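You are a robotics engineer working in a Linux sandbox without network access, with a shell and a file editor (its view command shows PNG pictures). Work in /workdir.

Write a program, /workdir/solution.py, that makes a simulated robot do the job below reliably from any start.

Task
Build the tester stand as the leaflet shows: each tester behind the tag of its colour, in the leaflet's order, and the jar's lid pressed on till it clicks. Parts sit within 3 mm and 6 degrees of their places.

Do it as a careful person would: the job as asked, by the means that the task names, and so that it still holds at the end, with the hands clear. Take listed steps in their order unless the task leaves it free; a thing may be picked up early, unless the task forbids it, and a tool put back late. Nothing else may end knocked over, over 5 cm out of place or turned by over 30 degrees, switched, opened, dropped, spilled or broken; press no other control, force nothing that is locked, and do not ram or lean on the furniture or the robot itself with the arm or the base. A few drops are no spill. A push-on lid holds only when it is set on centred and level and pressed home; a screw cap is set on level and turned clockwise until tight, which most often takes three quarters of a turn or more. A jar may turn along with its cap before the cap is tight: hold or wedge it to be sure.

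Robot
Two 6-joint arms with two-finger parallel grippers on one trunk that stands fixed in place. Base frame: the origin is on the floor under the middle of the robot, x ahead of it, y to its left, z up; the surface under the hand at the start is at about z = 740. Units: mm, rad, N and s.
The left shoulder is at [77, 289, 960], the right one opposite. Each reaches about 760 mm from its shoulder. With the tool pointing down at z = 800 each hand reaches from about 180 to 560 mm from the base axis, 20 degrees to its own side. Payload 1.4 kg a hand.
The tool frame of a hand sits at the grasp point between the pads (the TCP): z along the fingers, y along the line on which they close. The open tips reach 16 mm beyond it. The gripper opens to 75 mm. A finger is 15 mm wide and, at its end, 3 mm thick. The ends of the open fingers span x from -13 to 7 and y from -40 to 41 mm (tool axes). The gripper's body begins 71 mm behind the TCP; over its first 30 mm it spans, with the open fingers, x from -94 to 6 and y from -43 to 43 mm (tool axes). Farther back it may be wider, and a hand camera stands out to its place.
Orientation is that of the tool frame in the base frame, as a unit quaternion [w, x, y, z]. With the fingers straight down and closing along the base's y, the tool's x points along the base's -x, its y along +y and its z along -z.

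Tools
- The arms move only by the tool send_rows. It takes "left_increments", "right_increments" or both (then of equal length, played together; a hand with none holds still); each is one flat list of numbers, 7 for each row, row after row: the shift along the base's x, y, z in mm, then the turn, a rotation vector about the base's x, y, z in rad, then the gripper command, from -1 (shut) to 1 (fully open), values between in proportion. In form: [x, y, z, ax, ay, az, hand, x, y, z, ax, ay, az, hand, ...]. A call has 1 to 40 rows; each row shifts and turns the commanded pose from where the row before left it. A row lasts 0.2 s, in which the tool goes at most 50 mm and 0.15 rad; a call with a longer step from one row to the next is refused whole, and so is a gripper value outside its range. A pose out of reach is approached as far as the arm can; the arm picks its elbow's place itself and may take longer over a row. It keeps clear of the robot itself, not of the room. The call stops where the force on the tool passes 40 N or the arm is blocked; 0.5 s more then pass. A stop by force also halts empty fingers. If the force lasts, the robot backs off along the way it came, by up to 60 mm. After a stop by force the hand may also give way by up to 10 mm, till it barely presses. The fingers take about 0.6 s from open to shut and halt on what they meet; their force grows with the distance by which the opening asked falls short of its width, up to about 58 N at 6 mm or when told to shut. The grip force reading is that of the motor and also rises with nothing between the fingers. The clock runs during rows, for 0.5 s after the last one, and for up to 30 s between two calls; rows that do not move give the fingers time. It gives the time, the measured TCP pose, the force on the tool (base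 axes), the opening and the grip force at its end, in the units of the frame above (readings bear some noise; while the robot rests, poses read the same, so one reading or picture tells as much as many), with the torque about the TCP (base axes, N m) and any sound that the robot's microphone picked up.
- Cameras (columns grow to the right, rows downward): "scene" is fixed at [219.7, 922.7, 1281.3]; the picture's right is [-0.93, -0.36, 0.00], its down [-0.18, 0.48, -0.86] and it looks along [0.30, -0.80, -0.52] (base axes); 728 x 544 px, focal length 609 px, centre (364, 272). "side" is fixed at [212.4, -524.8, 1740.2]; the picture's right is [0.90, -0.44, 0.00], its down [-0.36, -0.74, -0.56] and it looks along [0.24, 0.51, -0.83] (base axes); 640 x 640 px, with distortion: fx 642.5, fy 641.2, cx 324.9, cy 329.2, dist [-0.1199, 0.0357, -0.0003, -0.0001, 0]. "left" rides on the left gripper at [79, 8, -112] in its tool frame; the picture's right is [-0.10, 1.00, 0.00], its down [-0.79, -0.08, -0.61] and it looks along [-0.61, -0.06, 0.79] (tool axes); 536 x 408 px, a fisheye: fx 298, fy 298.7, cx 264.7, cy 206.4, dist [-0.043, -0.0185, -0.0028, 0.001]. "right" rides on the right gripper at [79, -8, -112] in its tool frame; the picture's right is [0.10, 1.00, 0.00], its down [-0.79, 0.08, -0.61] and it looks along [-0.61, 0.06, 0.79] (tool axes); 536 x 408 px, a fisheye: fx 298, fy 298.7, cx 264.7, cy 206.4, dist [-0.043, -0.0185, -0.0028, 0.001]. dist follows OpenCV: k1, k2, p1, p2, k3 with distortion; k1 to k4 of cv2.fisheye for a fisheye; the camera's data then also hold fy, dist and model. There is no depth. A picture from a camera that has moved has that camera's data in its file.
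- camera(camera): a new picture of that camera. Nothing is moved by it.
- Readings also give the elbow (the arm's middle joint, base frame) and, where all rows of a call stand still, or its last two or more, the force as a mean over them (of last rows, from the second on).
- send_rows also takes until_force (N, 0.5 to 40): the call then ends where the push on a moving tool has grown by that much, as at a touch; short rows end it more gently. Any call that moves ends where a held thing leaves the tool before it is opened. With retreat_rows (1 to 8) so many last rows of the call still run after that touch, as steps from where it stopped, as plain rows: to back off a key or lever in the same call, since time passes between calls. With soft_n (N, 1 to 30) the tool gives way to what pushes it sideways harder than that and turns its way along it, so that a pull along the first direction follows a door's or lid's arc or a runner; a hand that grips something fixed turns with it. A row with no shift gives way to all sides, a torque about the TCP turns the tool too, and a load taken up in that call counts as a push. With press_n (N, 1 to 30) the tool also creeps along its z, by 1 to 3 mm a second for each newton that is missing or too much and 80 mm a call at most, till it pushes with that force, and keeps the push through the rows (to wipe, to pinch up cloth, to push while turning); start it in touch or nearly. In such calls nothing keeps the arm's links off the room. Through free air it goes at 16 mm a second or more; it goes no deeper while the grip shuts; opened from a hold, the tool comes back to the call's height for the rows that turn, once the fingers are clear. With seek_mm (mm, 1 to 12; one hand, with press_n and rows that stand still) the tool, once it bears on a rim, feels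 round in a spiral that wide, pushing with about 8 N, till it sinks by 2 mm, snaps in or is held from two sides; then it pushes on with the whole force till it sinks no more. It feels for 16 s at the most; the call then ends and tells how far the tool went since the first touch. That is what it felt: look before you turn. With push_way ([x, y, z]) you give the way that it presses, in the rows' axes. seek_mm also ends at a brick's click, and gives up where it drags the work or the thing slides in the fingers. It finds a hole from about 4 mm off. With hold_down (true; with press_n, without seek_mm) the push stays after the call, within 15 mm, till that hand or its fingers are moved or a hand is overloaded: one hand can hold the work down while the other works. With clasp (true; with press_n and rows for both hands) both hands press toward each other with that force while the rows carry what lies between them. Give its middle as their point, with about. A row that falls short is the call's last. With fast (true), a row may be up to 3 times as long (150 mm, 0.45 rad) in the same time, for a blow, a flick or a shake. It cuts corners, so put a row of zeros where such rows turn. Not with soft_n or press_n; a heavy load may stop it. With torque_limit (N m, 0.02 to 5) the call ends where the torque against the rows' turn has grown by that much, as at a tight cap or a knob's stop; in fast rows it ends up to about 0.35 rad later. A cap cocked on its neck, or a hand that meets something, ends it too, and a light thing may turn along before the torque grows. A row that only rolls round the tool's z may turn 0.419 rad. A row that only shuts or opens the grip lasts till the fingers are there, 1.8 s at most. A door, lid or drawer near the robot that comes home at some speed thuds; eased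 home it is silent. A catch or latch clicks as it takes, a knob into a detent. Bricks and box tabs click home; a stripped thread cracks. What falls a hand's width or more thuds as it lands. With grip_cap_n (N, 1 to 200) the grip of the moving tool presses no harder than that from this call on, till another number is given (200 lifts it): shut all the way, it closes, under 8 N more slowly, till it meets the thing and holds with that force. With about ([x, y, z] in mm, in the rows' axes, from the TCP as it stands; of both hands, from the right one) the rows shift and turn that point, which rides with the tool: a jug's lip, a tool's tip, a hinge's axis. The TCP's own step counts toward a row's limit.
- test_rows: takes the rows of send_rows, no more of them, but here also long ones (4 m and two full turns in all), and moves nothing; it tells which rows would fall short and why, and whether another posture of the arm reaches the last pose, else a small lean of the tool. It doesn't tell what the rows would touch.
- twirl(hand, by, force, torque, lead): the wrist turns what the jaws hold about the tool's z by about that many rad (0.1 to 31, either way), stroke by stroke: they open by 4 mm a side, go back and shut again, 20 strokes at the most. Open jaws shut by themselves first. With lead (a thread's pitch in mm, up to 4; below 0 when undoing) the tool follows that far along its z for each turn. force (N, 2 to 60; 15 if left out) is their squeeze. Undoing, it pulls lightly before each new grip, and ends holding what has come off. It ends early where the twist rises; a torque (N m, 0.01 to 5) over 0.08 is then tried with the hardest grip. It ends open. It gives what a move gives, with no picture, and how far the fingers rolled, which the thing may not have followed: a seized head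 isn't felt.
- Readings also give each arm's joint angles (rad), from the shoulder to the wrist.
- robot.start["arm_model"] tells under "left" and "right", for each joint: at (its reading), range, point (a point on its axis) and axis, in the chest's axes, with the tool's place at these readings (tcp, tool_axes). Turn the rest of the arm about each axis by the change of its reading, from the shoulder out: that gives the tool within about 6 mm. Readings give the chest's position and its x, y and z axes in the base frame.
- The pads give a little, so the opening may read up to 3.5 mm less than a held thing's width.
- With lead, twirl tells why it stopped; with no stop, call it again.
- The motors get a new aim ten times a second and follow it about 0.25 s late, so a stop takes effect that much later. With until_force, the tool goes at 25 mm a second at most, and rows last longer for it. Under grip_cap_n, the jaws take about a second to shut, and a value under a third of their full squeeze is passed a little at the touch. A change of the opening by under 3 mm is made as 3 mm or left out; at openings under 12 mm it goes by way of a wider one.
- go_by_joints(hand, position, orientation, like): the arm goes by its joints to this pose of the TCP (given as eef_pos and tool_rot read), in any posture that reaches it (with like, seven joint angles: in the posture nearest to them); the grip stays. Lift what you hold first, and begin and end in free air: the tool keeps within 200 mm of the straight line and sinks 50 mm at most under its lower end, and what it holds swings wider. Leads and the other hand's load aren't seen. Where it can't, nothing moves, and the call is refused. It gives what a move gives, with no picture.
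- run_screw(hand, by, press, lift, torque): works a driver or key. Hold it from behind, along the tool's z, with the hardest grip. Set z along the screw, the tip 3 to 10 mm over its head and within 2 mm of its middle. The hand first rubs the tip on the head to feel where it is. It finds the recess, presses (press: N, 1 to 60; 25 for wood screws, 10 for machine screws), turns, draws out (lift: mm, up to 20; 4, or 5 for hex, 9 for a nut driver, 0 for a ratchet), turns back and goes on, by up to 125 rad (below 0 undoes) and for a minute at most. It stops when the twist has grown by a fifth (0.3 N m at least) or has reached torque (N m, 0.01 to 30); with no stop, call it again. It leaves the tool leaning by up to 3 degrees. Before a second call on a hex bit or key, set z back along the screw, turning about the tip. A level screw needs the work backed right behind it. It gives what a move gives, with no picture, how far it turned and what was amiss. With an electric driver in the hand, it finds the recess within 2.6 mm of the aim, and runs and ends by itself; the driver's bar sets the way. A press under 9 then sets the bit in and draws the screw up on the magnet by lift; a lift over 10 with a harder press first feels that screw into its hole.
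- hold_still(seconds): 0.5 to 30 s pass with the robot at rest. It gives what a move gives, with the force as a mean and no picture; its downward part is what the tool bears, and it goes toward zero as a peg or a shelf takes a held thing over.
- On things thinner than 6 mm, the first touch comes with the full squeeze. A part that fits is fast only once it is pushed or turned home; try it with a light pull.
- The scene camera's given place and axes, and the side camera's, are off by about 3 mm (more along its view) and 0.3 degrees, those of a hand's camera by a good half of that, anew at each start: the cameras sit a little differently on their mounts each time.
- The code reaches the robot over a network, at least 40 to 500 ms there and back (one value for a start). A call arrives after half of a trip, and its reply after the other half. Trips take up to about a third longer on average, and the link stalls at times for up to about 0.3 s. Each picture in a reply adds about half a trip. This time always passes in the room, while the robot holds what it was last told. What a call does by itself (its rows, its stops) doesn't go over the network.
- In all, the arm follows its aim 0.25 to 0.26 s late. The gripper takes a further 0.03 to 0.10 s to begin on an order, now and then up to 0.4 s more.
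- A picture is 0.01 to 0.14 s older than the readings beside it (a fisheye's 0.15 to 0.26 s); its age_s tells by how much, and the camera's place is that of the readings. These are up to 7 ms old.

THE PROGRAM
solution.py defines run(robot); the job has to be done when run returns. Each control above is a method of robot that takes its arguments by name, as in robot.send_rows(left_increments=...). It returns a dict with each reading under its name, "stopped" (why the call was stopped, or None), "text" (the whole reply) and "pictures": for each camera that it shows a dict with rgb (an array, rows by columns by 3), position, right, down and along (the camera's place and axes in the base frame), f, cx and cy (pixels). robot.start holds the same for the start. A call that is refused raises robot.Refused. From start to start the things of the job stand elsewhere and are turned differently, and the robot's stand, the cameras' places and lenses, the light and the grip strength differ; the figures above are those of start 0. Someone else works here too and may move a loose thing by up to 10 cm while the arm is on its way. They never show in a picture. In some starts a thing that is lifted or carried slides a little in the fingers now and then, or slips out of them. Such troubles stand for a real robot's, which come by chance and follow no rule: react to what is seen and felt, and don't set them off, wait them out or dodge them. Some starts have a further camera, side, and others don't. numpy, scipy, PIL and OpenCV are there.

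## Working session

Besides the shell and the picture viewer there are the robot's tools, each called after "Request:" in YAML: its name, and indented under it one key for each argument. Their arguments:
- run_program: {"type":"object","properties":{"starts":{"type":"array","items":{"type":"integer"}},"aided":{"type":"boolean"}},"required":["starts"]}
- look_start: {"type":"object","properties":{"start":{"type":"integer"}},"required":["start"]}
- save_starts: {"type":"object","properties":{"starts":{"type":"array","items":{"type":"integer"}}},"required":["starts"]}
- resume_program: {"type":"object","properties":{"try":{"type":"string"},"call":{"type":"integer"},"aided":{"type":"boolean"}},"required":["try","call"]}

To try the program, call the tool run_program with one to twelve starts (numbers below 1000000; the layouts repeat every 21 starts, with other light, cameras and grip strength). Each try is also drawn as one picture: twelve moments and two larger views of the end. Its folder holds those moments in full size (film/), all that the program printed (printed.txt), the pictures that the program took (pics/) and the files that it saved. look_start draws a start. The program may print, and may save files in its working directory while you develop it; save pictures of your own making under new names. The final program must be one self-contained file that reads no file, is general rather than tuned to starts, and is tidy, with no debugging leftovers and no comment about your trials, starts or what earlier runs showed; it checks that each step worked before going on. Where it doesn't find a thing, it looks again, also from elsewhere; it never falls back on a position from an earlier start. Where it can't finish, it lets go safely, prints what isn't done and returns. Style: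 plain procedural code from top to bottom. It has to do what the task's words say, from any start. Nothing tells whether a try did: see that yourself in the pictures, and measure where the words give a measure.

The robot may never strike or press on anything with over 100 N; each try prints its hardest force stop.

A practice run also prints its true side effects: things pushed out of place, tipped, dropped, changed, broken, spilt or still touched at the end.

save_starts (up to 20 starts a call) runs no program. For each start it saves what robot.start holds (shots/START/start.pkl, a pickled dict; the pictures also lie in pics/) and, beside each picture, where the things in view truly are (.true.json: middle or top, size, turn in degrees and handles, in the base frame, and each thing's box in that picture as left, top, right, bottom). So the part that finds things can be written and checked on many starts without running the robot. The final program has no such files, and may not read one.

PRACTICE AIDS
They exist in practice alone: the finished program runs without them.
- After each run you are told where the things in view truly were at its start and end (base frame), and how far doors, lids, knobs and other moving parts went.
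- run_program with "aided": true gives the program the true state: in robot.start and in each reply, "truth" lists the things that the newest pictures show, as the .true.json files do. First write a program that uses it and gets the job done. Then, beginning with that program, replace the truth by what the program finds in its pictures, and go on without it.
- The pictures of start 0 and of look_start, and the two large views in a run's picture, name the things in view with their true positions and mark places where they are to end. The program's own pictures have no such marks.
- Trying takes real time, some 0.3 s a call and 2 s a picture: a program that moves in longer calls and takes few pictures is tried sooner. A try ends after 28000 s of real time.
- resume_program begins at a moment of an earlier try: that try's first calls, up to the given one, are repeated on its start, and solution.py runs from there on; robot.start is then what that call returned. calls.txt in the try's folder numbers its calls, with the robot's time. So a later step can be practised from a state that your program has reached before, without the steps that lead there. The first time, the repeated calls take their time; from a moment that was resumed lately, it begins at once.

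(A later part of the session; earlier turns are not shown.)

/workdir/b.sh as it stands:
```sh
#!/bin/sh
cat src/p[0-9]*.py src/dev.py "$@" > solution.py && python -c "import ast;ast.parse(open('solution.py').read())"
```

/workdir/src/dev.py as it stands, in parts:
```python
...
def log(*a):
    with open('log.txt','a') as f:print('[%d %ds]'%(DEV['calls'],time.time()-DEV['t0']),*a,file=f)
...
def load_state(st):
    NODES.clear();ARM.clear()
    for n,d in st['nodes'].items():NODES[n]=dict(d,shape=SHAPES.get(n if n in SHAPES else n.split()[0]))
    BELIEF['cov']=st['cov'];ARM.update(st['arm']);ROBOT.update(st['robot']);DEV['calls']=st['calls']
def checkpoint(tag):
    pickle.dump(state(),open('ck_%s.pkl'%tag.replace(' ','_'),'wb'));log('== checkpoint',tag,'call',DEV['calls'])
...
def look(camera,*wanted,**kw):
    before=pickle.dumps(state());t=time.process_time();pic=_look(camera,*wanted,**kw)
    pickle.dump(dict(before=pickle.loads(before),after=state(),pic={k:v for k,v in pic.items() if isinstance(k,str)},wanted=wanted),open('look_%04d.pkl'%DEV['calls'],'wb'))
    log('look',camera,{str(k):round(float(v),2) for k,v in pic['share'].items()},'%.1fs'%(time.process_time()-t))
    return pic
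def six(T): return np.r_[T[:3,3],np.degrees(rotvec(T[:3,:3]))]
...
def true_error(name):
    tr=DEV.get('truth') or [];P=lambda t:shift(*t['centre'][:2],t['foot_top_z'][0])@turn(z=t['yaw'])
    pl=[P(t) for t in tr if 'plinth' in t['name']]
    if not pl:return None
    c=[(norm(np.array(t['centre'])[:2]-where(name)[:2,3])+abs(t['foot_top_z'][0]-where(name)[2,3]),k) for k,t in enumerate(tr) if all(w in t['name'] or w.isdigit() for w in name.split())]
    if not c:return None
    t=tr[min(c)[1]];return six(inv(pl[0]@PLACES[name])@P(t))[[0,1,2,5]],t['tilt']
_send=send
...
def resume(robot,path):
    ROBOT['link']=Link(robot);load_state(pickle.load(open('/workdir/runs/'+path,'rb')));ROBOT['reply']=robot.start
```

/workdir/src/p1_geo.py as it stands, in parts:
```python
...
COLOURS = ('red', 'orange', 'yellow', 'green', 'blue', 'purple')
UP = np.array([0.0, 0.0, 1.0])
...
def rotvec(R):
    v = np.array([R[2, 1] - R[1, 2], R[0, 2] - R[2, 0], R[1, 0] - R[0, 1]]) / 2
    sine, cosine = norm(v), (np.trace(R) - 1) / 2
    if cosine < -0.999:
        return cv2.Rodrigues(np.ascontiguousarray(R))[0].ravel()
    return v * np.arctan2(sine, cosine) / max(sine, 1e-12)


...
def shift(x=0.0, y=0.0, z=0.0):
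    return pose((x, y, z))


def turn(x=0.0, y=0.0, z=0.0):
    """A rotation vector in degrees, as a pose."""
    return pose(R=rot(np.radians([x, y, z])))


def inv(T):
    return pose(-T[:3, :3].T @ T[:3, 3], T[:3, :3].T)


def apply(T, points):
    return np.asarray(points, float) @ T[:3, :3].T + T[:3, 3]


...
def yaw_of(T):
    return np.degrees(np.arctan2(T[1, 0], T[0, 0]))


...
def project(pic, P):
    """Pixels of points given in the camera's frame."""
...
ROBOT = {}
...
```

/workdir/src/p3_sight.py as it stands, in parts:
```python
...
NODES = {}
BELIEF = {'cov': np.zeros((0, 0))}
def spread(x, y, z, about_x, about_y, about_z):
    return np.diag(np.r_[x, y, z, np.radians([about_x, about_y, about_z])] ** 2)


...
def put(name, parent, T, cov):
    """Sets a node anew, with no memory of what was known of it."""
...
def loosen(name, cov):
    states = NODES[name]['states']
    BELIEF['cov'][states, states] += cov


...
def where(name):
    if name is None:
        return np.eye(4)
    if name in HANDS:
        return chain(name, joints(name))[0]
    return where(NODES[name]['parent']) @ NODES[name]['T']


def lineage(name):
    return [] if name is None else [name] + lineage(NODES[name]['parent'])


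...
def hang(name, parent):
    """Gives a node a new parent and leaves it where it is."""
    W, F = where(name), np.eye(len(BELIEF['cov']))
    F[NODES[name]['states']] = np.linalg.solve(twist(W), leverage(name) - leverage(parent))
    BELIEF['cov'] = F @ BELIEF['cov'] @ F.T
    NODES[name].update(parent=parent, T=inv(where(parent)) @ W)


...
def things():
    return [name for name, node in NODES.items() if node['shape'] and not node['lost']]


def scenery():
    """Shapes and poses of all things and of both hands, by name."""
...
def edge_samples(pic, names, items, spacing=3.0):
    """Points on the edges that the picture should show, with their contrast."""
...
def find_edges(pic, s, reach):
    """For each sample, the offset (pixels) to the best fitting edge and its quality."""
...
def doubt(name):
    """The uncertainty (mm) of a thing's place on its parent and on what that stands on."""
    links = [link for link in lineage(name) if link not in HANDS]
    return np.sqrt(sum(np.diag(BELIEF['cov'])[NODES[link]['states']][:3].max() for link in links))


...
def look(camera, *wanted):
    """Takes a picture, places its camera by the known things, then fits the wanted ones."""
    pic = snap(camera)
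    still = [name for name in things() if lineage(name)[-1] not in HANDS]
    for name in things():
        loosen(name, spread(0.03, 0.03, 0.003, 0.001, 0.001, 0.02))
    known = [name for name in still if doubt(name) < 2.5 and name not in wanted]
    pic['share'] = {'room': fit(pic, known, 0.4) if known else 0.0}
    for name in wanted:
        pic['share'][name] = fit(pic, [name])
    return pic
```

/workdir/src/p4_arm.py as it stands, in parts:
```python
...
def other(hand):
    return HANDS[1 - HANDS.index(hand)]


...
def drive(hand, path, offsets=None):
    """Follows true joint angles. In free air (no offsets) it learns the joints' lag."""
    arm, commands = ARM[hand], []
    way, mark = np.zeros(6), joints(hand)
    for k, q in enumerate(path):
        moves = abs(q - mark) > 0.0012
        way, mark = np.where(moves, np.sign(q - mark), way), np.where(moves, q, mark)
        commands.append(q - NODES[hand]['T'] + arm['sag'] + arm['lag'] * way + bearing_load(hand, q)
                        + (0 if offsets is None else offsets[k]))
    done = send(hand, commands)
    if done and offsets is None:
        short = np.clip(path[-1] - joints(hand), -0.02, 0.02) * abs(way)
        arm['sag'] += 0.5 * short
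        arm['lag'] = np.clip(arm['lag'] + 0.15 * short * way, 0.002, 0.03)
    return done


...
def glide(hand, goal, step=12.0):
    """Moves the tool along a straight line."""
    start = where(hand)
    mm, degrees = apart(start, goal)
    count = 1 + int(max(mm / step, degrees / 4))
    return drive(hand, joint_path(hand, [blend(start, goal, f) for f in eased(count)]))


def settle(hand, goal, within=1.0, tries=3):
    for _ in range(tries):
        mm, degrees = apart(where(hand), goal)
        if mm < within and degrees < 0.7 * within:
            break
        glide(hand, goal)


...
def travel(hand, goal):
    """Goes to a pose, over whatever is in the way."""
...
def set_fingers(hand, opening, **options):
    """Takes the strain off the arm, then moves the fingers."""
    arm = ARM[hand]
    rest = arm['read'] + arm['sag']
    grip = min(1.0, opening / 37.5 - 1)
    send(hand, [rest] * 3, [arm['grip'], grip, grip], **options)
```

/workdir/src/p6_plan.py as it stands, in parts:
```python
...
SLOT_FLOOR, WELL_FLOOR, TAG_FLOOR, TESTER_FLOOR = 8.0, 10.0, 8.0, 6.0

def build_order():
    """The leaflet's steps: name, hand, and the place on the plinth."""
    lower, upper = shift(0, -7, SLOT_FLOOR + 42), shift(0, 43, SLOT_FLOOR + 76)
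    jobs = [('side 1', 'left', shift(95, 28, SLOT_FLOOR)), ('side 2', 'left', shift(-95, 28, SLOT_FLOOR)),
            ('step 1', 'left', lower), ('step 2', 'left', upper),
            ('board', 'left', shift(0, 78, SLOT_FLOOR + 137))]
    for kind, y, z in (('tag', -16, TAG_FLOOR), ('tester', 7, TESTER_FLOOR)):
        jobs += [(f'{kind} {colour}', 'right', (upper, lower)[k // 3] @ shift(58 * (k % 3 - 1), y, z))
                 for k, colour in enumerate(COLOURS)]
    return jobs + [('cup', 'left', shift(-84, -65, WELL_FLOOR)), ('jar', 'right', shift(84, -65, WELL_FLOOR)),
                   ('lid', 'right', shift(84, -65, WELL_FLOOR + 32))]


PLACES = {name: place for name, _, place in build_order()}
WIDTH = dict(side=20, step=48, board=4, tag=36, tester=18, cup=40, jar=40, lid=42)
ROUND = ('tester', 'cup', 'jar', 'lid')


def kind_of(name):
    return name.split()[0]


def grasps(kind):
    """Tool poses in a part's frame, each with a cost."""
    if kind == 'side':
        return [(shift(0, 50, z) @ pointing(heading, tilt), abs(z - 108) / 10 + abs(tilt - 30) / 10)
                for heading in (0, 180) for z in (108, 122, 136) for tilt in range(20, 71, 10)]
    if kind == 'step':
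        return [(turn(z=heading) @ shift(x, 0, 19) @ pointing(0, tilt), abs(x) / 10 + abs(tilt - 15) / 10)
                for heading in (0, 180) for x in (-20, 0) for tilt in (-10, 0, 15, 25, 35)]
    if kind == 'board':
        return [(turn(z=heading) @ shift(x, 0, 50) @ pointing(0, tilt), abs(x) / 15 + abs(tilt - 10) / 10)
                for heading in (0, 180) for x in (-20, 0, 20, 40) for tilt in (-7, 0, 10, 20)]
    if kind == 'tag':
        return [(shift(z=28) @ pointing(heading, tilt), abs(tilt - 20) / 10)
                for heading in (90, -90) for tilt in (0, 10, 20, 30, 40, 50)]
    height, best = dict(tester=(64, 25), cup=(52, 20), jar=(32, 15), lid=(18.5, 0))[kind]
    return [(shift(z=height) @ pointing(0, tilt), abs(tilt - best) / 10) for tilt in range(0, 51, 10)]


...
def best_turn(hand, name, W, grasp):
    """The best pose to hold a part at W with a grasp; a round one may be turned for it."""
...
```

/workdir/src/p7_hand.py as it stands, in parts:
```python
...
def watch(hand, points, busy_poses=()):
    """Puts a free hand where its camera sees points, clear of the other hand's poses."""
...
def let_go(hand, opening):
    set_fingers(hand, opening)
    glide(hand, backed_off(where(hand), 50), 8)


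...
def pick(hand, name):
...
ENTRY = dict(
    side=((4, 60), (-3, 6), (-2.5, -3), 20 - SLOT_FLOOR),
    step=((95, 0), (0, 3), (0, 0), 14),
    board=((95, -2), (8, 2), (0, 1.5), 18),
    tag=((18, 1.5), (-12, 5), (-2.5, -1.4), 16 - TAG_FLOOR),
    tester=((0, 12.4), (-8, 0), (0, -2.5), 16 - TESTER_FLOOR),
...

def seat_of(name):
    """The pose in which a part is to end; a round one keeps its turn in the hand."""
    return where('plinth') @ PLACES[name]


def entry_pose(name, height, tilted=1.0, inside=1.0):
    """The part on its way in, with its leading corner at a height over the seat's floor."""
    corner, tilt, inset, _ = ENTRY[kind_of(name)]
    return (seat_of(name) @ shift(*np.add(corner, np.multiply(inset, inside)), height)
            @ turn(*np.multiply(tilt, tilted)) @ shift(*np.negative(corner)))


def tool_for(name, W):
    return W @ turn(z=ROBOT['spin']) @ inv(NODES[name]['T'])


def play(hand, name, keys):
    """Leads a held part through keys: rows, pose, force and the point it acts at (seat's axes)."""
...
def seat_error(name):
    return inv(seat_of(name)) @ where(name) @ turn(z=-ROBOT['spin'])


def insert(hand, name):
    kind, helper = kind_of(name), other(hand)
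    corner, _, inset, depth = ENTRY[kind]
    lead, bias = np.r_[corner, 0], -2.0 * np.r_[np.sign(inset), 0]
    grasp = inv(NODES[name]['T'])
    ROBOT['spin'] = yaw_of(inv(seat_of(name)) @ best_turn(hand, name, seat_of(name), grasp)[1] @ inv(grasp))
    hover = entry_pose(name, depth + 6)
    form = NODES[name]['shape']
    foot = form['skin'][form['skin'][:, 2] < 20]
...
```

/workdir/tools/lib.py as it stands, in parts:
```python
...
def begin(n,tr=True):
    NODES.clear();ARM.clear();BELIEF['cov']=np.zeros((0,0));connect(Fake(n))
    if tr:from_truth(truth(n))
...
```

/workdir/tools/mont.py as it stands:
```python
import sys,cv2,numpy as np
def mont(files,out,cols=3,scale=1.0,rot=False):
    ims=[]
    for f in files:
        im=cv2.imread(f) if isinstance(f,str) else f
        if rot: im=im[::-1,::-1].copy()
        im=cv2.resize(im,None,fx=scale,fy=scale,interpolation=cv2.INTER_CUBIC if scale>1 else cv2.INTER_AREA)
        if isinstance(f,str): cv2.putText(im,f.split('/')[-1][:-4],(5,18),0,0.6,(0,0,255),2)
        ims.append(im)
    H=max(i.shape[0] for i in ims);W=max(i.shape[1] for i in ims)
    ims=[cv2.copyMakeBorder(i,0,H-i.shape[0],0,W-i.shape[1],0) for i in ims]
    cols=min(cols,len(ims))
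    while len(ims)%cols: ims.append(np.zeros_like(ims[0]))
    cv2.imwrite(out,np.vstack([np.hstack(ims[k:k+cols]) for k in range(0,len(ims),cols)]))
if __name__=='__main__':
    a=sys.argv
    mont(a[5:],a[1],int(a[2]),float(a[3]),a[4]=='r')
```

View /workdir/runs/013_start9/film.png

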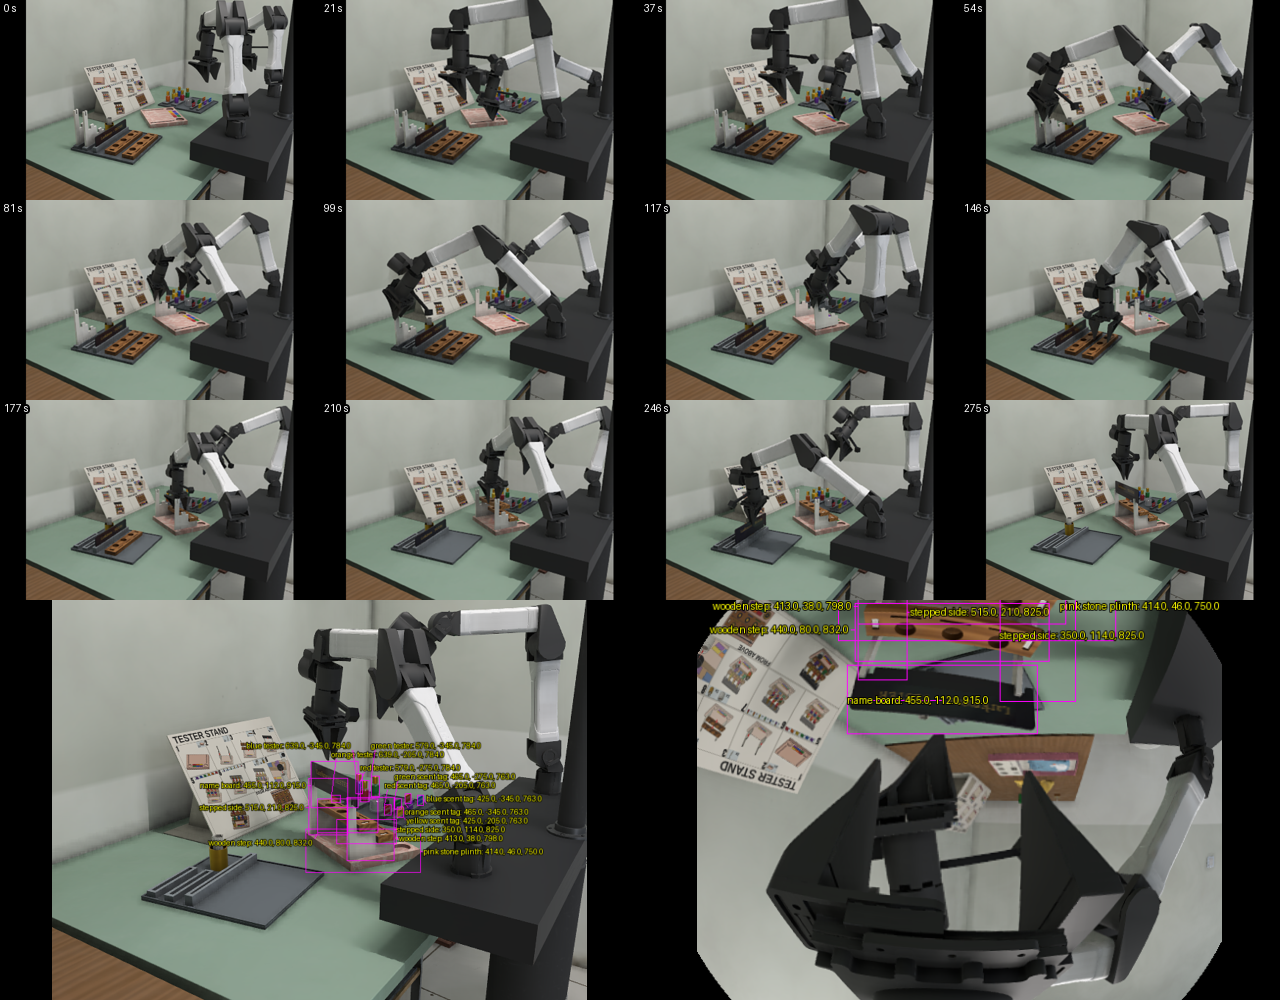

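```bash
cd /workdir && cat > tools/lag.py <<'E'
exec(open('/workdir/tools/lib.py').read())
def sends(r):
    out=[]
    with open(f'/workdir/runs/{r}/sends.pkl','rb') as f:
        while True:
            try:out.append(pickle.load(f))
            except EOFError:return out
if __name__=='__main__':
  begin(9)
  for r in sys.argv[1:]:
    for s in sends(r):
        if s['by'] in('glide','travel') and s['hand']=='left':
            c=s['cmd'];print(s['call'],s['by'][:1],(s['held'] or '-')[:4].ljust(4),len(c),'q',np.round(s['q1'][1:4],1),'moved',((s['q1']-s['q0'])*1e3).round().astype(int),'cmd-q',((c[-1]-s['q1'])*1e3).round().astype(int))
E
python tools/lag.py 012_start9 013_start9 | cut -c1-140
```

```text
4 t -    16 q [0.3 1.4 1.5] moved [-1220   -80    67    72   -67 -1138] cmd-q [ -5 -12   3  10 -10  -8]
22 t -    11 q [0.8 1.  0.8] moved [  21  561 -440 -645 -112  211] cmd-q [ 5 13 -2 -3 -6  7]
25 g -    2 q [0.9 1.  0.8] moved [  3  50 -13 -38   8  -5] cmd-q [  5  11   0 -17  15  -4]
27 g -    1 q [0.9 1.  0.8] moved [ -2  -2   2 -15   6   0] cmd-q [ 2  2 -8 -6 15  1]
28 g -    5 q [0.9 1.  0.7] moved [  4  55  11 -64   9   4] cmd-q [ 6 17  1 -9  8  7]
30 g side 7 q [0.9 0.9 0.8] moved [  0 -13 -73  95   1   3] cmd-q [  1 -24 -27  13  -4   0]
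33 t side 25 q [1.  0.8 1. ] moved [ 827   30 -169  219   41  151] cmd-q [  3  23 -18  -2   7   7]
36 g side 6 q [1.  0.8 1. ] moved [-25  15  85 -82 -12  -9] cmd-q [ -5  18 -12  -4 -18  -7]
39 g side 1 q [1.  0.8 1. ] moved [-10   3  -5  11 -13  -6] cmd-q [ -3  -1  -3  -6 -14  -2]
40 g side 1 q [1.  0.8 1. ] moved [ 6 -4  8 -5  9  7] cmd-q [  2 -15  -4  -9  -3   5]
41 g side 1 q [1.  0.8 1. ] moved [ -5   5  -4  -4 -16  -5] cmd-q [-3 16  1 -9 -9 -3]
45 g -    7 q [0.7 1.2 0.8] moved [ -4 -80 -41 140  -1   0] cmd-q [ -1 -25  -8   5   1  -8]
48 t -    26 q [0.8 1.1 0.6] moved [-840   79  -80 -191 -127 -131] cmd-q [  6  26 -31  16  13   6]
50 g -    3 q [0.9 1.  0.6] moved [ 29  76 -47 -41  16  15] cmd-q [  4  12  -5 -22   9   5]
52 g -    1 q [0.9 1.1 0.5] moved [ -1  -9  23 -30   3   3] cmd-q [  1 -22  -2  -4  10   6]
53 g -    1 q [0.9 1.1 0.5] moved [-1  2 -5 13  0  0] cmd-q [  2  -5 -14  10   3   1]
54 g -    1 q [0.9 1.1 0.5] moved [ 0 -1  1  0  0  0] cmd-q [  1 -23  -9   0   3   0]
55 g -    5 q [1.  1.  0.5] moved [  5  64 -18 -57   8   2] cmd-q [  4  23 -19  -6   5   8]
57 g side 7 q [0.9 0.9 0.6] moved [ -1 -15 -89 110   0   1] cmd-q [  2 -33 -12  -6  -4   3]
58 t side 26 q [0.  2.1 0.4] moved [ 751 -897 1203 -213   22   88] cmd-q [  3  11   1 -14   3   3]
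61 g side 7 q [0.1 2.3 0.3] moved [ -30   32  120 -138  -24  -20] cmd-q [ -3   7   1 -13 -13  -8]
64 g side 1 q [0.1 2.3 0.3] moved [-3  8 -4 11 -1 -2] cmd-q [ -4   3 -12  -7  -4  -7]
65 g side 1 q [0.1 2.3 0.3] moved [  1 -25   5  -9   0   3] cmd-q [ -3 -14  -3 -14  -4  -4]
66 g side 1 q [0.1 2.3 0.3] moved [-1 18 -3  6  1 -1] cmd-q [ -4  12 -14  -7  -6  -9]
70 g -    7 q [-0.2  2.4  0.2] moved [  -9 -187  -54  234   -5  -10] cmd-q [ -4 -12 -13   7  -8  -8]
73 t -    24 q [0.6 1.9 0.8] moved [ -452   714  -550   549    89 -1381] cmd-q [ -2  15   9 -12   7  -9]
76 g -    2 q [0.6 1.9 0.7] moved [  6  45  14 -55   4  -1] cmd-q [ 7 18  0 -7  8  6]
78 g -    1 q [0.6 1.9 0.7] moved [11  2  0  0  2  4] cmd-q [  1  16 -20  12  -3   3]
79 g -    1 q [0.6 1.8 0.8] moved [ -4   0 -15  12  -3  -2] cmd-q [ -4   0 -10   4  -8  -1]
80 g -    1 q [0.6 1.9 0.7] moved [-2 -2  5 -8  0  1] cmd-q [  0 -13   3  -4  -1  -2]
81 g -    4 q [0.7 1.9 0.7] moved [  0  56  15 -60   0  -2] cmd-q [  0  16   8 -15  -1   0]
83 g step 7 q [0.6 1.8 0.8] moved [  0 -69 -23  90  -1   0] cmd-q [ -1 -20 -17  13   5  -3]
85 t step 27 q [1.  0.8 1.5] moved [  689   451 -1082   684   -15  1595] cmd-q [ 1 11 -9 -9 -3  1]
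88 g step 5 q [1.1 0.8 1.4] moved [ -3  26  54 -81  16  -7] cmd-q [-2  8  8 -9 15 -5]
91 g step 1 q [1.1 0.8 1.4] moved [ 4 -2 17 -9 13  1] cmd-q [ -4 -23   0  -4  10   6]
92 g step 1 q [1.1 0.8 1.4] moved [-4 -1 -7  9 -2  2] cmd-q [ -2 -24 -11   8  -4   5]
93 g step 1 q [1.1 0.8 1.4] moved [  1  -4   0 -11   1   0] cmd-q [ -1 -21  -4  -2   1   0]
97 g -    7 q [1.  0.9 1.4] moved [   0  -32 -129  169   -1   -1] cmd-q [  0 -27  -4   3   5   0]
100 t -    21 q [0.8 1.4 1. ] moved [ -819  -181   479  -312  -257 -1727] cmd-q [-3 19 -1  1 -9 -4]
102 g -    3 q [0.9 1.4 1. ] moved [ 10  61  18 -62 -10  16] cmd-q [  4  14  -6   0 -10   6]
104 g -    1 q [0.9 1.4 1. ] moved [ 4 -2 -2  5 -4  0] cmd-q [  4 -21 -17  11 -10  -5]
105 g -    1 q [0.9 1.4 1. ] moved [-1  2 -8  5  1  2] cmd-q [  2  -5 -11   8  -4  -3]
106 g -    4 q [0.9 1.4 0.9] moved [  9  39  18 -61  -1   2] cmd-q [  3  14   5  -8 -12   7]
108 g step 7 q [0.8 1.4 1. ] moved [  1 -50 -34  87   0   1] cmd-q [ -1 -29 -11   6  -2   0]
109 t step 24 q [0.7 1.2 1.1] moved [ 703 -165 -144   81  263 1607] cmd-q [  2 -13  -2  -7   9   3]
112 g step 6 q [0.7 1.3 1. ] moved [  -5   23   96 -114    6   -4] cmd-q [-4 15 -3 -6  6 -9]
115 g step 1 q [0.7 1.3 1. ] moved [-8  1 -2  1 -1 -3] cmd-q [ -1  -3   7 -14   9  -7]
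116 g step 1 q [0.7 1.3 1. ] moved [ 4 -2  4 -4 -1  2] cmd-q [  1  -1   9 -16  12  -3]
117 g step 1 q [0.7 1.3 1. ] moved [ -3   1  12 -13   6  -1] cmd-q [-1 -2  0 -5  9 -7]
121 g -    7 q [0.6 1.4 1. ] moved [  0 -71 -70 150   2   0] cmd-q [  0 -18 -18  12  -2  -2]
124 t -    13 q [1.1 0.7 1.4] moved [ -675   470  -681   467  -169 -1575] cmd-q [ -2  15 -11   5 -11  -7]
127 g -    2 q [1.1 0.7 1.4] moved [  6  21  39 -74  -8   7] cmd-q [  4  26  -9  -4 -14   7]
129 g -    1 q [1.1 0.7 1.4] moved [  6  25 -29  21  -2   1] cmd-q [  4  11  -6  -3 -15   9]
130 g -    1 q [1.1 0.7 1.3] moved [ -1 -16  30 -30  -5   4] cmd-q [  3 -13 -21  10 -10   7]
131 g -    1 q [1.1 0.7 1.4] moved [  1   5 -15  14  10   0] cmd-q [  4  16 -22  12   2   1]
132 g -    5 q [1.1 0.8 1.3] moved [  5  14  68 -94  -7   5] cmd-q [  4  25 -11   4 -14   7]
134 g boar 7 q [1.1 0.7 1.4] moved [ -2 -30 -65  89   0  -1] cmd-q [  3  -7 -35  21  -4   2]
136 t boar 26 q [0.9 0.5 1.5] moved [ 659 -235 -193  168  303 1538] cmd-q [ -3   8  -4 118  -2  -7]
139 g boar 9 q [0.8 0.7 1.5] moved [-16 -57 220 -30  11 -13] cmd-q [ -5   3 -10  25   4  -8]
142 g boar 1 q [0.8 0.7 1.5] moved [ -2   4   1   3 -10   2] cmd-q [ -4  18 -21  17  -4  -4]
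143 g boar 1 q [0.8 0.7 1.5] moved [ 0  2 -7  3  2 -6] cmd-q [  0   5 -17  11   9  -5]
144 g boar 1 q [0.8 0.7 1.5] moved [ 1 -3  8 -6  5  7] cmd-q [ -1  -3 -17  11   5   2]
148 g -    7 q [0.8 0.7 1.5] moved [  -5   43 -262  191   -2   -7] cmd-q [ 0  7 -6 58  0 -2]
```

```bash
cd /workdir && cat > tools/ed.py <<'E'
def sub(f,a,b):
    f='/workdir/src/'+f;s=open(f).read();assert s.count(a)==1,(f,a,s.count(a));open(f,'w').write(s.replace(a,b))
def cut(f,a,b,new):
    f='/workdir/src/'+f;s=open(f).read();i=s.index(a);j=s.index(b,i) if b else len(s);open(f,'w').write(s[:i]+new+s[j:])
E
python - <<'E'
exec(open('/workdir/tools/ed.py').read())
cut('p6_plan.py','def build_order','WIDTH =','''def build_order():
    """The leaflet's steps: the part, the hand, what it goes into and its place there."""
    jobs = [('side 1', 'left', 'plinth', shift(95, 28, SLOT_FLOOR)),
            ('side 2', 'left', 'plinth', shift(-95, 28, SLOT_FLOOR)),
            ('step 1', 'left', 'plinth', shift(0, -7, SLOT_FLOOR + 42)),
            ('step 2', 'left', 'plinth', shift(0, 43, SLOT_FLOOR + 76)),
            ('board', 'left', 'plinth', shift(0, 78, SLOT_FLOOR + 137))]
    for kind, y, z in (('tag', -16, TAG_FLOOR), ('tester', 7, TESTER_FLOOR)):
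        jobs += [(f'{kind} {colour}', 'right', f'step {2 - k // 3}', shift(58 * (k % 3 - 1), y, z))
                 for k, colour in enumerate(COLOURS)]
    return jobs + [('cup', 'left', 'plinth', shift(-84, -65, WELL_FLOOR)),
                   ('jar', 'right', 'plinth', shift(84, -65, WELL_FLOOR)),
                   ('lid', 'right', 'jar', shift(z=32))]


BASES = {name: base for name, _, base, _ in build_order()}
PLACES = {name: place for name, _, _, place in build_order()}
FRAME = ('side 1', 'side 2', 'step 1', 'step 2', 'board')
''')
sub('p6_plan.py','''def grasps(kind):''','''def seat_of(name):
    """Where a part goes, with the things that carry it as they stand."""
    return where(BASES[name]) @ PLACES[name]


def ideal_seat(name):
    return where(name) if name == 'plinth' else ideal_seat(BASES[name]) @ PLACES[name]


def grasps(kind):''')
sub('p6_plan.py',"where('plinth') @ PLACES[name]","seat_of(name)")
sub('p3_sight.py',"known = [name for name in still if doubt(name) < 2.5 and name not in wanted]","known = [name for name in still if doubt(lineage(name)[-1] if 'plinth' in lineage(name) else name) < 2.5\n             and name not in wanted]")
sub('p4_arm.py',"arm['sag'] += 0.5 * short","arm['sag'] += 0.3 * short")
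sub('p4_arm.py',"arm['lag'] + 0.15 * short * way","arm['lag'] + 0.06 * short * way")
cut('p7_hand.py','def seat_of','def entry_pose','''def frame_lean():
    """By how much (rad) the sides lean along the plinth."""
    return np.mean([rotvec(NODES[name]['T'][:3, :3])[1] for name in FRAME[:2]])


def unsteady_frame(degrees):
    """The sides have play in their slots, and the whole frame can lean with them."""
    mode = np.zeros(len(BELIEF['cov']))
    for name in FRAME:
        if NODES[name]['parent'] == 'plinth':
            mode[NODES[name]['states']] = ((0, 0, 0, 0, 1, 0) if kind_of(name) == 'side'
                                           else (PLACES[name][2, 3] - SLOT_FLOOR, 0, 0, 0, 0, 0))
            loosen(name, spread(0.1, 0.05, 0.02, 0.02, 0.2 * (kind_of(name) == 'side'), 0.02))
    BELIEF['cov'] += np.outer(mode, mode) * np.radians(degrees) ** 2


def note_seated(name):
    T = PLACES[name]
    if kind_of(name) in ('step', 'board'):
        T = T @ shift(x=NODES[name]['T'][0, 3])
    put(name, BASES[name], T, spread(0.3, 0.2, 0.1, 0.1, 0.3, 0.1))


''')
cut('p7_hand.py','def insert',None,'''def circling(name, press, sideways, turns):
    angles = np.radians(np.arange(180, 180 + 360 * turns, 90))
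    return [(2, seat_of(name), (sideways[0] * np.cos(a), sideways[1] * np.sin(a), -press), (0, 0, 0)) for a in angles]


def proud(name):
    """How far (mm) the highest part of a thing's foot is above its seat."""
    foot = NODES[name]['shape']['skin']
    return apply(seat_error(name), foot[foot[:, 2] < 0.1])[:, 2].max()


def insert(hand, name):
    kind, helper = kind_of(name), other(hand)
    corner, _, inset, depth = ENTRY[kind]
    lead, bias = np.r_[corner, 0], -2.0 * np.r_[np.sign(inset), 0]
    grasp = inv(NODES[name]['T'])
    ROBOT['spin'] = yaw_of(inv(seat_of(name)) @ best_turn(hand, name, seat_of(name), grasp)[1] @ inv(grasp))
    hover = entry_pose(name, depth + 6)
    form = NODES[name]['shape']
    foot = form['skin'][form['skin'][:, 2] < 20]
    watch(helper, apply(hover, foot), [tool_for(name, shift(z=z) @ hover) for z in (-depth, 40)])
    travel(hand, tool_for(name, shift(z=25) @ hover))
    loosen(name, spread(0.5, 0.5, 0.5, 0.5, 0.5, 0.5))
    look(hand, name)
    for attempt in range(4):
        glide(hand, tool_for(name, entry_pose(name, depth + 6)), 6)
        for camera in (helper, hand):
            look(camera, name)
        settle(hand, tool_for(name, entry_pose(name, depth + 5)), 0.8)
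        log('aimed', six(inv(entry_pose(name, depth + 5)) @ where(name) @ turn(z=-ROBOT['spin'])))
        checkpoint(name + ' aim')
        play(hand, name, [(4, entry_pose(name, depth - 2), (0, 0, 0), lead),
                          (2, entry_pose(name, depth - 2), -2.0 * UP, lead),
                          (5, entry_pose(name, depth - 3, 1, 0), bias - 2.0 * UP, lead),
                          (6, entry_pose(name, depth / 3, 0, 0), 0.5 * bias - 2.5 * UP, 0.5 * lead),
                          (3, seat_of(name), -3 * UP, (0, 0, 0))])
        log('pressed', six(seat_error(name)), proud(name).round(1))
        if proud(name) > 1:
            play(hand, name, [(1, seat_of(name), -3 * UP, (0, 0, 0))] + circling(name, 3, (0 if kind == 'board' else 2.5, 2), 1.5)
                 + [(2, seat_of(name), -3 * UP, (0, 0, 0))])
            log('wiggled', six(seat_error(name)), proud(name).round(1))
        if proud(name) < 3.5:
            break
        set_fingers(hand, 0)
        glide(hand, shift(z=depth + 6 - seat_error(name)[2, 3]) @ where(hand), 5)
        unsteady_frame(2)
    play(hand, name, [(4, ideal_seat(name) @ shift(z=seat_error(name)[2, 3]), -0.5 * UP, (0, 0, 0))])
    set_fingers(hand, 0)
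    log('relaxed', six(seat_error(name)))
    hang(name, BASES[name])
    loosen(name, spread(0.7, 0.7, 1.5, 1, 1, 1))
    let_go(hand, WIDTH[kind] + 9)
    unsteady_frame(2)
    for camera in (helper, hand):
        look(camera, name)
    log('DONE', name, six(seat_error(name)), 'lean', np.degrees(frame_lean()).round(1), true_error(name))
    note_seated(name)
''')
sub('dev.py',"inv(pl[0]@PLACES[name])","inv(pl[0]@inv(where('plinth'))@ideal_seat(name))")
E
cat > dev/r2.py <<'E'
def run(robot):
    resume(robot,'013_start9/ck_step_2.pkl')
    for n in FRAME[:4]:note_seated(n)
    for name,hand,_,_ in build_order()[4:11]:
        pick(hand,name);insert(hand,name);checkpoint(name)
E
./b.sh dev/r2.py
```

```text
(no output)
```

Request:
resume_program:
  try: "013_start9"
  call: 123
  aided: true

```text
start 9: the program ran to its end; ended at 519 s after 175 calls; force stops 0; side effects: none; picture: runs/014_start9/film.png
truly, at the start (base frame, mm): pink stone plinth middle [527.0, 28.0, 750.0], turned -41.0 degrees; stepped side middle [583.0, 449.0, 825.0], turned 9.0 degrees; stepped side middle [625.0, 456.0, 825.0], turned 9.0 degrees; wooden step middle [410.0, 367.0, 754.0], turned -81.0 degrees; wooden step middle [485.0, 378.0, 754.0], turned -81.0 degrees; name board middle [547.0, 388.0, 778.0], turned -81.0 degrees; red scent tag middle [465.0, -205.0, 763.0], turned -90.0 degrees; red tester middle [579.0, -275.0, 784.0], turned -90.0 degrees; orange scent tag middle [465.0, -345.0, 763.0], turned -90.0 degrees; orange tester middle [639.0, -205.0, 784.0], turned -90.0 degrees; yellow scent tag middle [425.0, -205.0, 763.0], turned -90.0 degrees; yellow tester middle [639.0, -275.0, 784.0], turned -90.0 degrees; green scent tag middle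 [465.0, -275.0, 763.0], turned -90.0 degrees; green tester middle [579.0, -345.0, 784.0], turned -90.0 degrees; blue scent tag middle [425.0, -345.0, 763.0], turned -90.0 degrees; blue tester middle [639.0, -345.0, 784.0], turned -90.0 degrees
truly, at the end (base frame, mm): pink stone plinth middle [414.0, 46.0, 750.0], turned -29.0 degrees; stepped side middle [510.0, 23.0, 825.0], turned -29.0 degrees; stepped side middle [344.0, 117.0, 825.0], turned -29.0 degrees; wooden step middle [410.0, 39.0, 798.0], turned -29.0 degrees; wooden step middle [435.0, 83.0, 832.0], turned -29.0 degrees; name board middle [451.0, 113.0, 905.0], turned -29.0 degrees; red scent tag middle [377.0, 97.0, 846.0], turned -29.0 degrees; red tester middle [579.0, -275.0, 784.0], turned -90.0 degrees; orange scent tag middle [427.0, 69.0, 846.0], turned -29.0 degrees; orange tester middle [639.0, -205.0, 784.0], turned -90.0 degrees; yellow scent tag middle [478.0, 42.0, 846.0], turned -29.0 degrees; yellow tester middle [639.0, -275.0, 784.0], turned -90.0 degrees; green scent tag middle [352.0, 54.0, 812.0], turned -29.0 degrees; green tester middle [579.0, -345.0, 784.0], turned -90.0 degrees; blue scent tag middle [402.0, 25.0, 812.0], turned -29.0 degrees; blue tester middle [639.0, -345.0, 784.0], turned -90.0 degrees
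```

```bash
cd /workdir && cat > lg.sh <<'E'
#!/bin/sh
# lg.sh RUN PATTERN-to-drop
grep -Ev "${2:-checkpoint}" runs/$1*/log.txt | sed -E "s/  +/ /g; s/\[ /[/g; s/ \]/]/g; s/array//; s/[{}']//g; s/ [0-9.]+s$//; s/^\[([0-9]+) [0-9]+s\]/\1/" | cut -c1-170
E
chmod +x lg.sh; ./lg.sh 014 "checkpoint|hover|shut|lifted|watch"
```

```text
123 PICK board [9.1 9.1 10.] [552.5 386.9 797.7 112.6 130.3 -9.8] [0. 0. 50.] 10.0
125 look left room: 0.74, board: 0.74
128 look left room: 0.84, board: 0.78
132 in [-0.2 0.6 -1.9 -0.2 0.1 -0.]
137 look left room: 0.86, board: 0.64
139 look right room: 0.8, board: 0.85
140 look left room: 0.86, board: 0.57
143 aimed [-0.6 -0.8 -1.5 -0.1 0.2 -0.1]
144 pressed [-17.3 -4.6 11. -0.7 2.7 0.4] 16.3
145 wiggled [6.1 -0.3 -0.6 -0.1 -1. 0.1] 1.4
147 relaxed [5. -2.6 0.9 -0.2 -0.9 -0.1]
150 look right room: 0.81, board: 0.65
151 look left room: 0.87, board: 0.64
151 DONE board [15.5 -2.4 1.3 1. 0.2 0.1] lean 4.3 (([7. , 0.2, -0. , 0.]), 0)
151 PICK tag red [7.9 9.9 9.9] [465.5 -206.7 775.9 0.8 140. -0.3] [0. 0. 28.] 40.0
153 look right room: 0.74, tag red: 0.94
156 look right room: 0.69, tag red: 0.85
160 in [1.8 0.5 0.1 0.1 0.3 -0.3]
166 look right room: 0.84, tag red: 0.86
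168 look left room: 0.83, tag red: 0.0
169 look right room: 0.85, tag red: 0.69
172 aimed [-1.2 0.1 -0.7 -0.1 0. 0.]
173 pressed [1.3 3.9 6.4 1. -0.6 0.] 6.6
174 wiggled [-2.1 1.7 -1. 0.3 0.9 0.1] -0.7
176 relaxed [-4.8 2.4 0.7 0.6 0. 0.2]
179 look left room: 0.82, tag red: 0.25
180 look right room: 0.83, tag red: 0.09
180 DONE tag red [-4.9 2.3 0.7 0.6 0. 0.2] lean -0.1 (([0.9, -0.3, -1. , 0.]), 0)
180 PICK tag orange [6.9 9.9 8.9] [464.3 -347.4 776. 0.2 140. -0.1] [0. 0. 28.] 40.0
182 look right room: 0.36, tag orange: 0.88
184 look right room: 0.72, tag orange: 0.78
187 in [1.4 0.1 -0.2 -0. 0.2 -0.]
191 look right room: 0.76, tag orange: 0.86
193 look left room: 0.84, tag orange: 0.0
194 look right room: 0.76, tag orange: 0.4
197 aimed [1.6 1.7 -0.4 0.3 -0.1 0.1]
198 pressed [2.6 2.1 -1.7 0.5 -0.8 0.] -1.4
200 relaxed [1.8 2.8 0.8 0.8 -0.3 -0.2]
203 look left room: 0.82, tag orange: 0.22
204 look right room: 0.79, tag orange: 0.82
204 DONE tag orange [0.5 1.9 -1.8 1.5 -1.1 -0.5] lean 0.1 (([0.2, -0.6, -1. , 0.]), 0)
204 PICK tag yellow [6.9 9.9 8.9] [425.1 -207.5 775.9 0.5 140. -0.3] [0. 0. 28.] 40.0
206 look right room: 0.68, tag yellow: 0.92
208 look right room: 0.66, tag yellow: 0.88
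210 in [-0.2 -0.1 -0.4 0.1 -0.1 -0.]
214 look right room: 0.79, tag yellow: 0.81
216 look left room: 0.83, tag yellow: 0.0
217 look right room: 0.75, tag yellow: 0.49
220 aimed [0.5 0.3 0. 0.2 0.2 -0.2]
221 pressed [4.5 3.2 -1.5 0.5 -0.4 0.2] -1.3
223 relaxed [1.5 3.1 -0.1 0.7 -0.2 0.2]
226 look left room: 0.82, tag yellow: 0.0
227 look right room: 0.77, tag yellow: 0.73
227 DONE tag yellow [-0. 3.3 -2.4 0.6 -0.7 -0.] lean -0.1 (([-0.5, -0.8, -1. , 0.]), 0)
227 PICK tag green [9.9 10. 9.9] [463.9 -279. 775.9 0.6 160. -0.2] [0. 0. 28.] 20.0
229 look right room: 0.74, tag green: 0.67
231 look right room: 0.71, tag green: 0.67
232 in [0.8 0.6 0.3 0.1 0.1 0.2]
236 look right room: 0.84, tag green: 0.58
238 look left room: 0.85, tag green: 0.0
239 look right room: 0.8, tag green: 0.49
242 aimed [-0.1 0.3 0.4 0.2 0.2 0.1]
243 pressed [1.2 3.4 -1.3 0.6 -0.2 -0.2] -1.3
245 relaxed [2.2 3.2 -0.2 0.6 -0.1 -0.1]
248 look left room: 0.81, tag green: 0.32
249 look right room: 0.74, tag green: 0.68
249 DONE tag green [0.4 2.6 -3.6 1.1 -1.6 -0.4] lean -0.1 (([-0.1, -0.1, -1. , -0.]), 0)
249 PICK tag blue [9.1 9.9 9.1] [422.9 -349.1 776. 0.5 160. -0.2] [0. 0. 28.] 20.0
251 look right room: 0.56, tag blue: 0.98
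253 look right room: 0.69, tag blue: 0.78
256 in [0.2 1. -1.2 -0.1 -0.1 -0.1]
260 look right room: 0.79, tag blue: 0.51
262 look left room: 0.81, tag blue: 0.0
263 look right room: 0.73, tag blue: 0.59
266 aimed [0.5 0.6 -2.8 -0.1 -0.1 0.2]
267 pressed [1.6 3.4 -2.3 0.2 -0.3 -0.1] -2.2
269 relaxed [2.1 2.5 -1.1 0.5 -0.3 -0.2]
272 look left room: 0.78, tag blue: 0.83
273 look right room: 0.76, tag blue: 0.7
273 DONE tag blue [0.3 0.9 -1.5 1.6 -0.4 0.3] lean 0.0 (([-0.3, -1.2, -1. , 0.]), 0)
273 PICK tag purple [9. 10. 9.] [422.5 -279.3 775.9 0.9 160. -0.3] [0. 0. 28.] 20.0
275 look right room: 0.74, tag purple: 0.93
277 look right room: 0.71, tag purple: 0.76
281 in [-0.3 -0.2 -1.4 -0. -0.1 0.1]
285 look right room: 0.7, tag purple: 0.46
287 look left room: 0.79, tag purple: 0.0
288 look right room: 0.12, tag purple: 0.61
291 aimed [1.6 2.1 5.8 0.9 -0.3 -0.]
292 pressed [-3.4 -10.7 -14.7 -2.2 0.8 0.4] -14.4
294 relaxed [-3.8 -5.9 -14.6 -1.3 0.4 0.1]
297 look left room: 0.78, tag purple: 0.0
298 look right room: 0.74, tag purple: 0.37
298 DONE tag purple [-3.9 -2.2 -13.1 -1.1 0.4 0.4] lean -0.0 None
```

```bash
cd /workdir && cat > tools/vl.py <<'E'
# vl.py RUN call[:name[:zoom]] ...  -> viz/v.png ; raw crop beside overlay crop
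exec(open('/workdir/tools/lib.py').read())
def getlook(run,call,which='after'):
    d=pickle.load(open(glob.glob(f'/workdir/runs/{run}*/look_{int(call):04d}.pkl')[0],'rb'));load_state(d[which]);return d
def crop(pic,name,size=420,zoom=None,names=None):
    C=where(pic['node']);f=NODES[name]['shape'];px=project(pic,apply(inv(C)@where(name),f['skin']));c=(px.min(0)+px.max(0))/2
    w=zoom or max(50,(px.max(0)-px.min(0)).max()*1.5);k=size/w;o=c-w/2
    M=np.array([[k,0,-k*o[0]],[0,k,-k*o[1]]]);raw=cv2.warpAffine(pic['rgb'][...,::-1],M,(size,size),flags=cv2.INTER_CUBIC)
    raw=(255*(raw/255.)**.8).astype(np.uint8);im=raw.copy()
    s=edge_samples(pic,names or things(),scenery(),2);d,q=find_edges(pic,s,2)
    for u,dd,qq in zip(s['pixel'],d,q):cv2.circle(im,tuple(np.round((u-o)*k*16).astype(int)),16,(0,255,0) if qq>0 and abs(dd)<1 else (0,0,255),-1,cv2.LINE_AA,4)
    if pic.get('model')=='fisheye':raw,im=raw[::-1,::-1],im[::-1,::-1]
    return np.ascontiguousarray(np.vstack([raw,im]))
if __name__=='__main__':
    ims=[]
    for a in sys.argv[2:]:
        a=a.split(':');d=getlook(sys.argv[1],a[0]);name=(a[1] if len(a)>1 and a[1] else d['wanted'][0]).replace('_',' ')
        im=crop(dict(d['pic']),name,zoom=float(a[2]) if len(a)>2 else None);cv2.putText(im,a[0],(4,16),0,.55,(255,255,255));ims.append(im)
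    cv2.imwrite('/workdir/viz/v.png',np.hstack(ims))
E
python tools/vl.py 014 139::260 150::260 216::80 217::130
```

```text
(no output)
```

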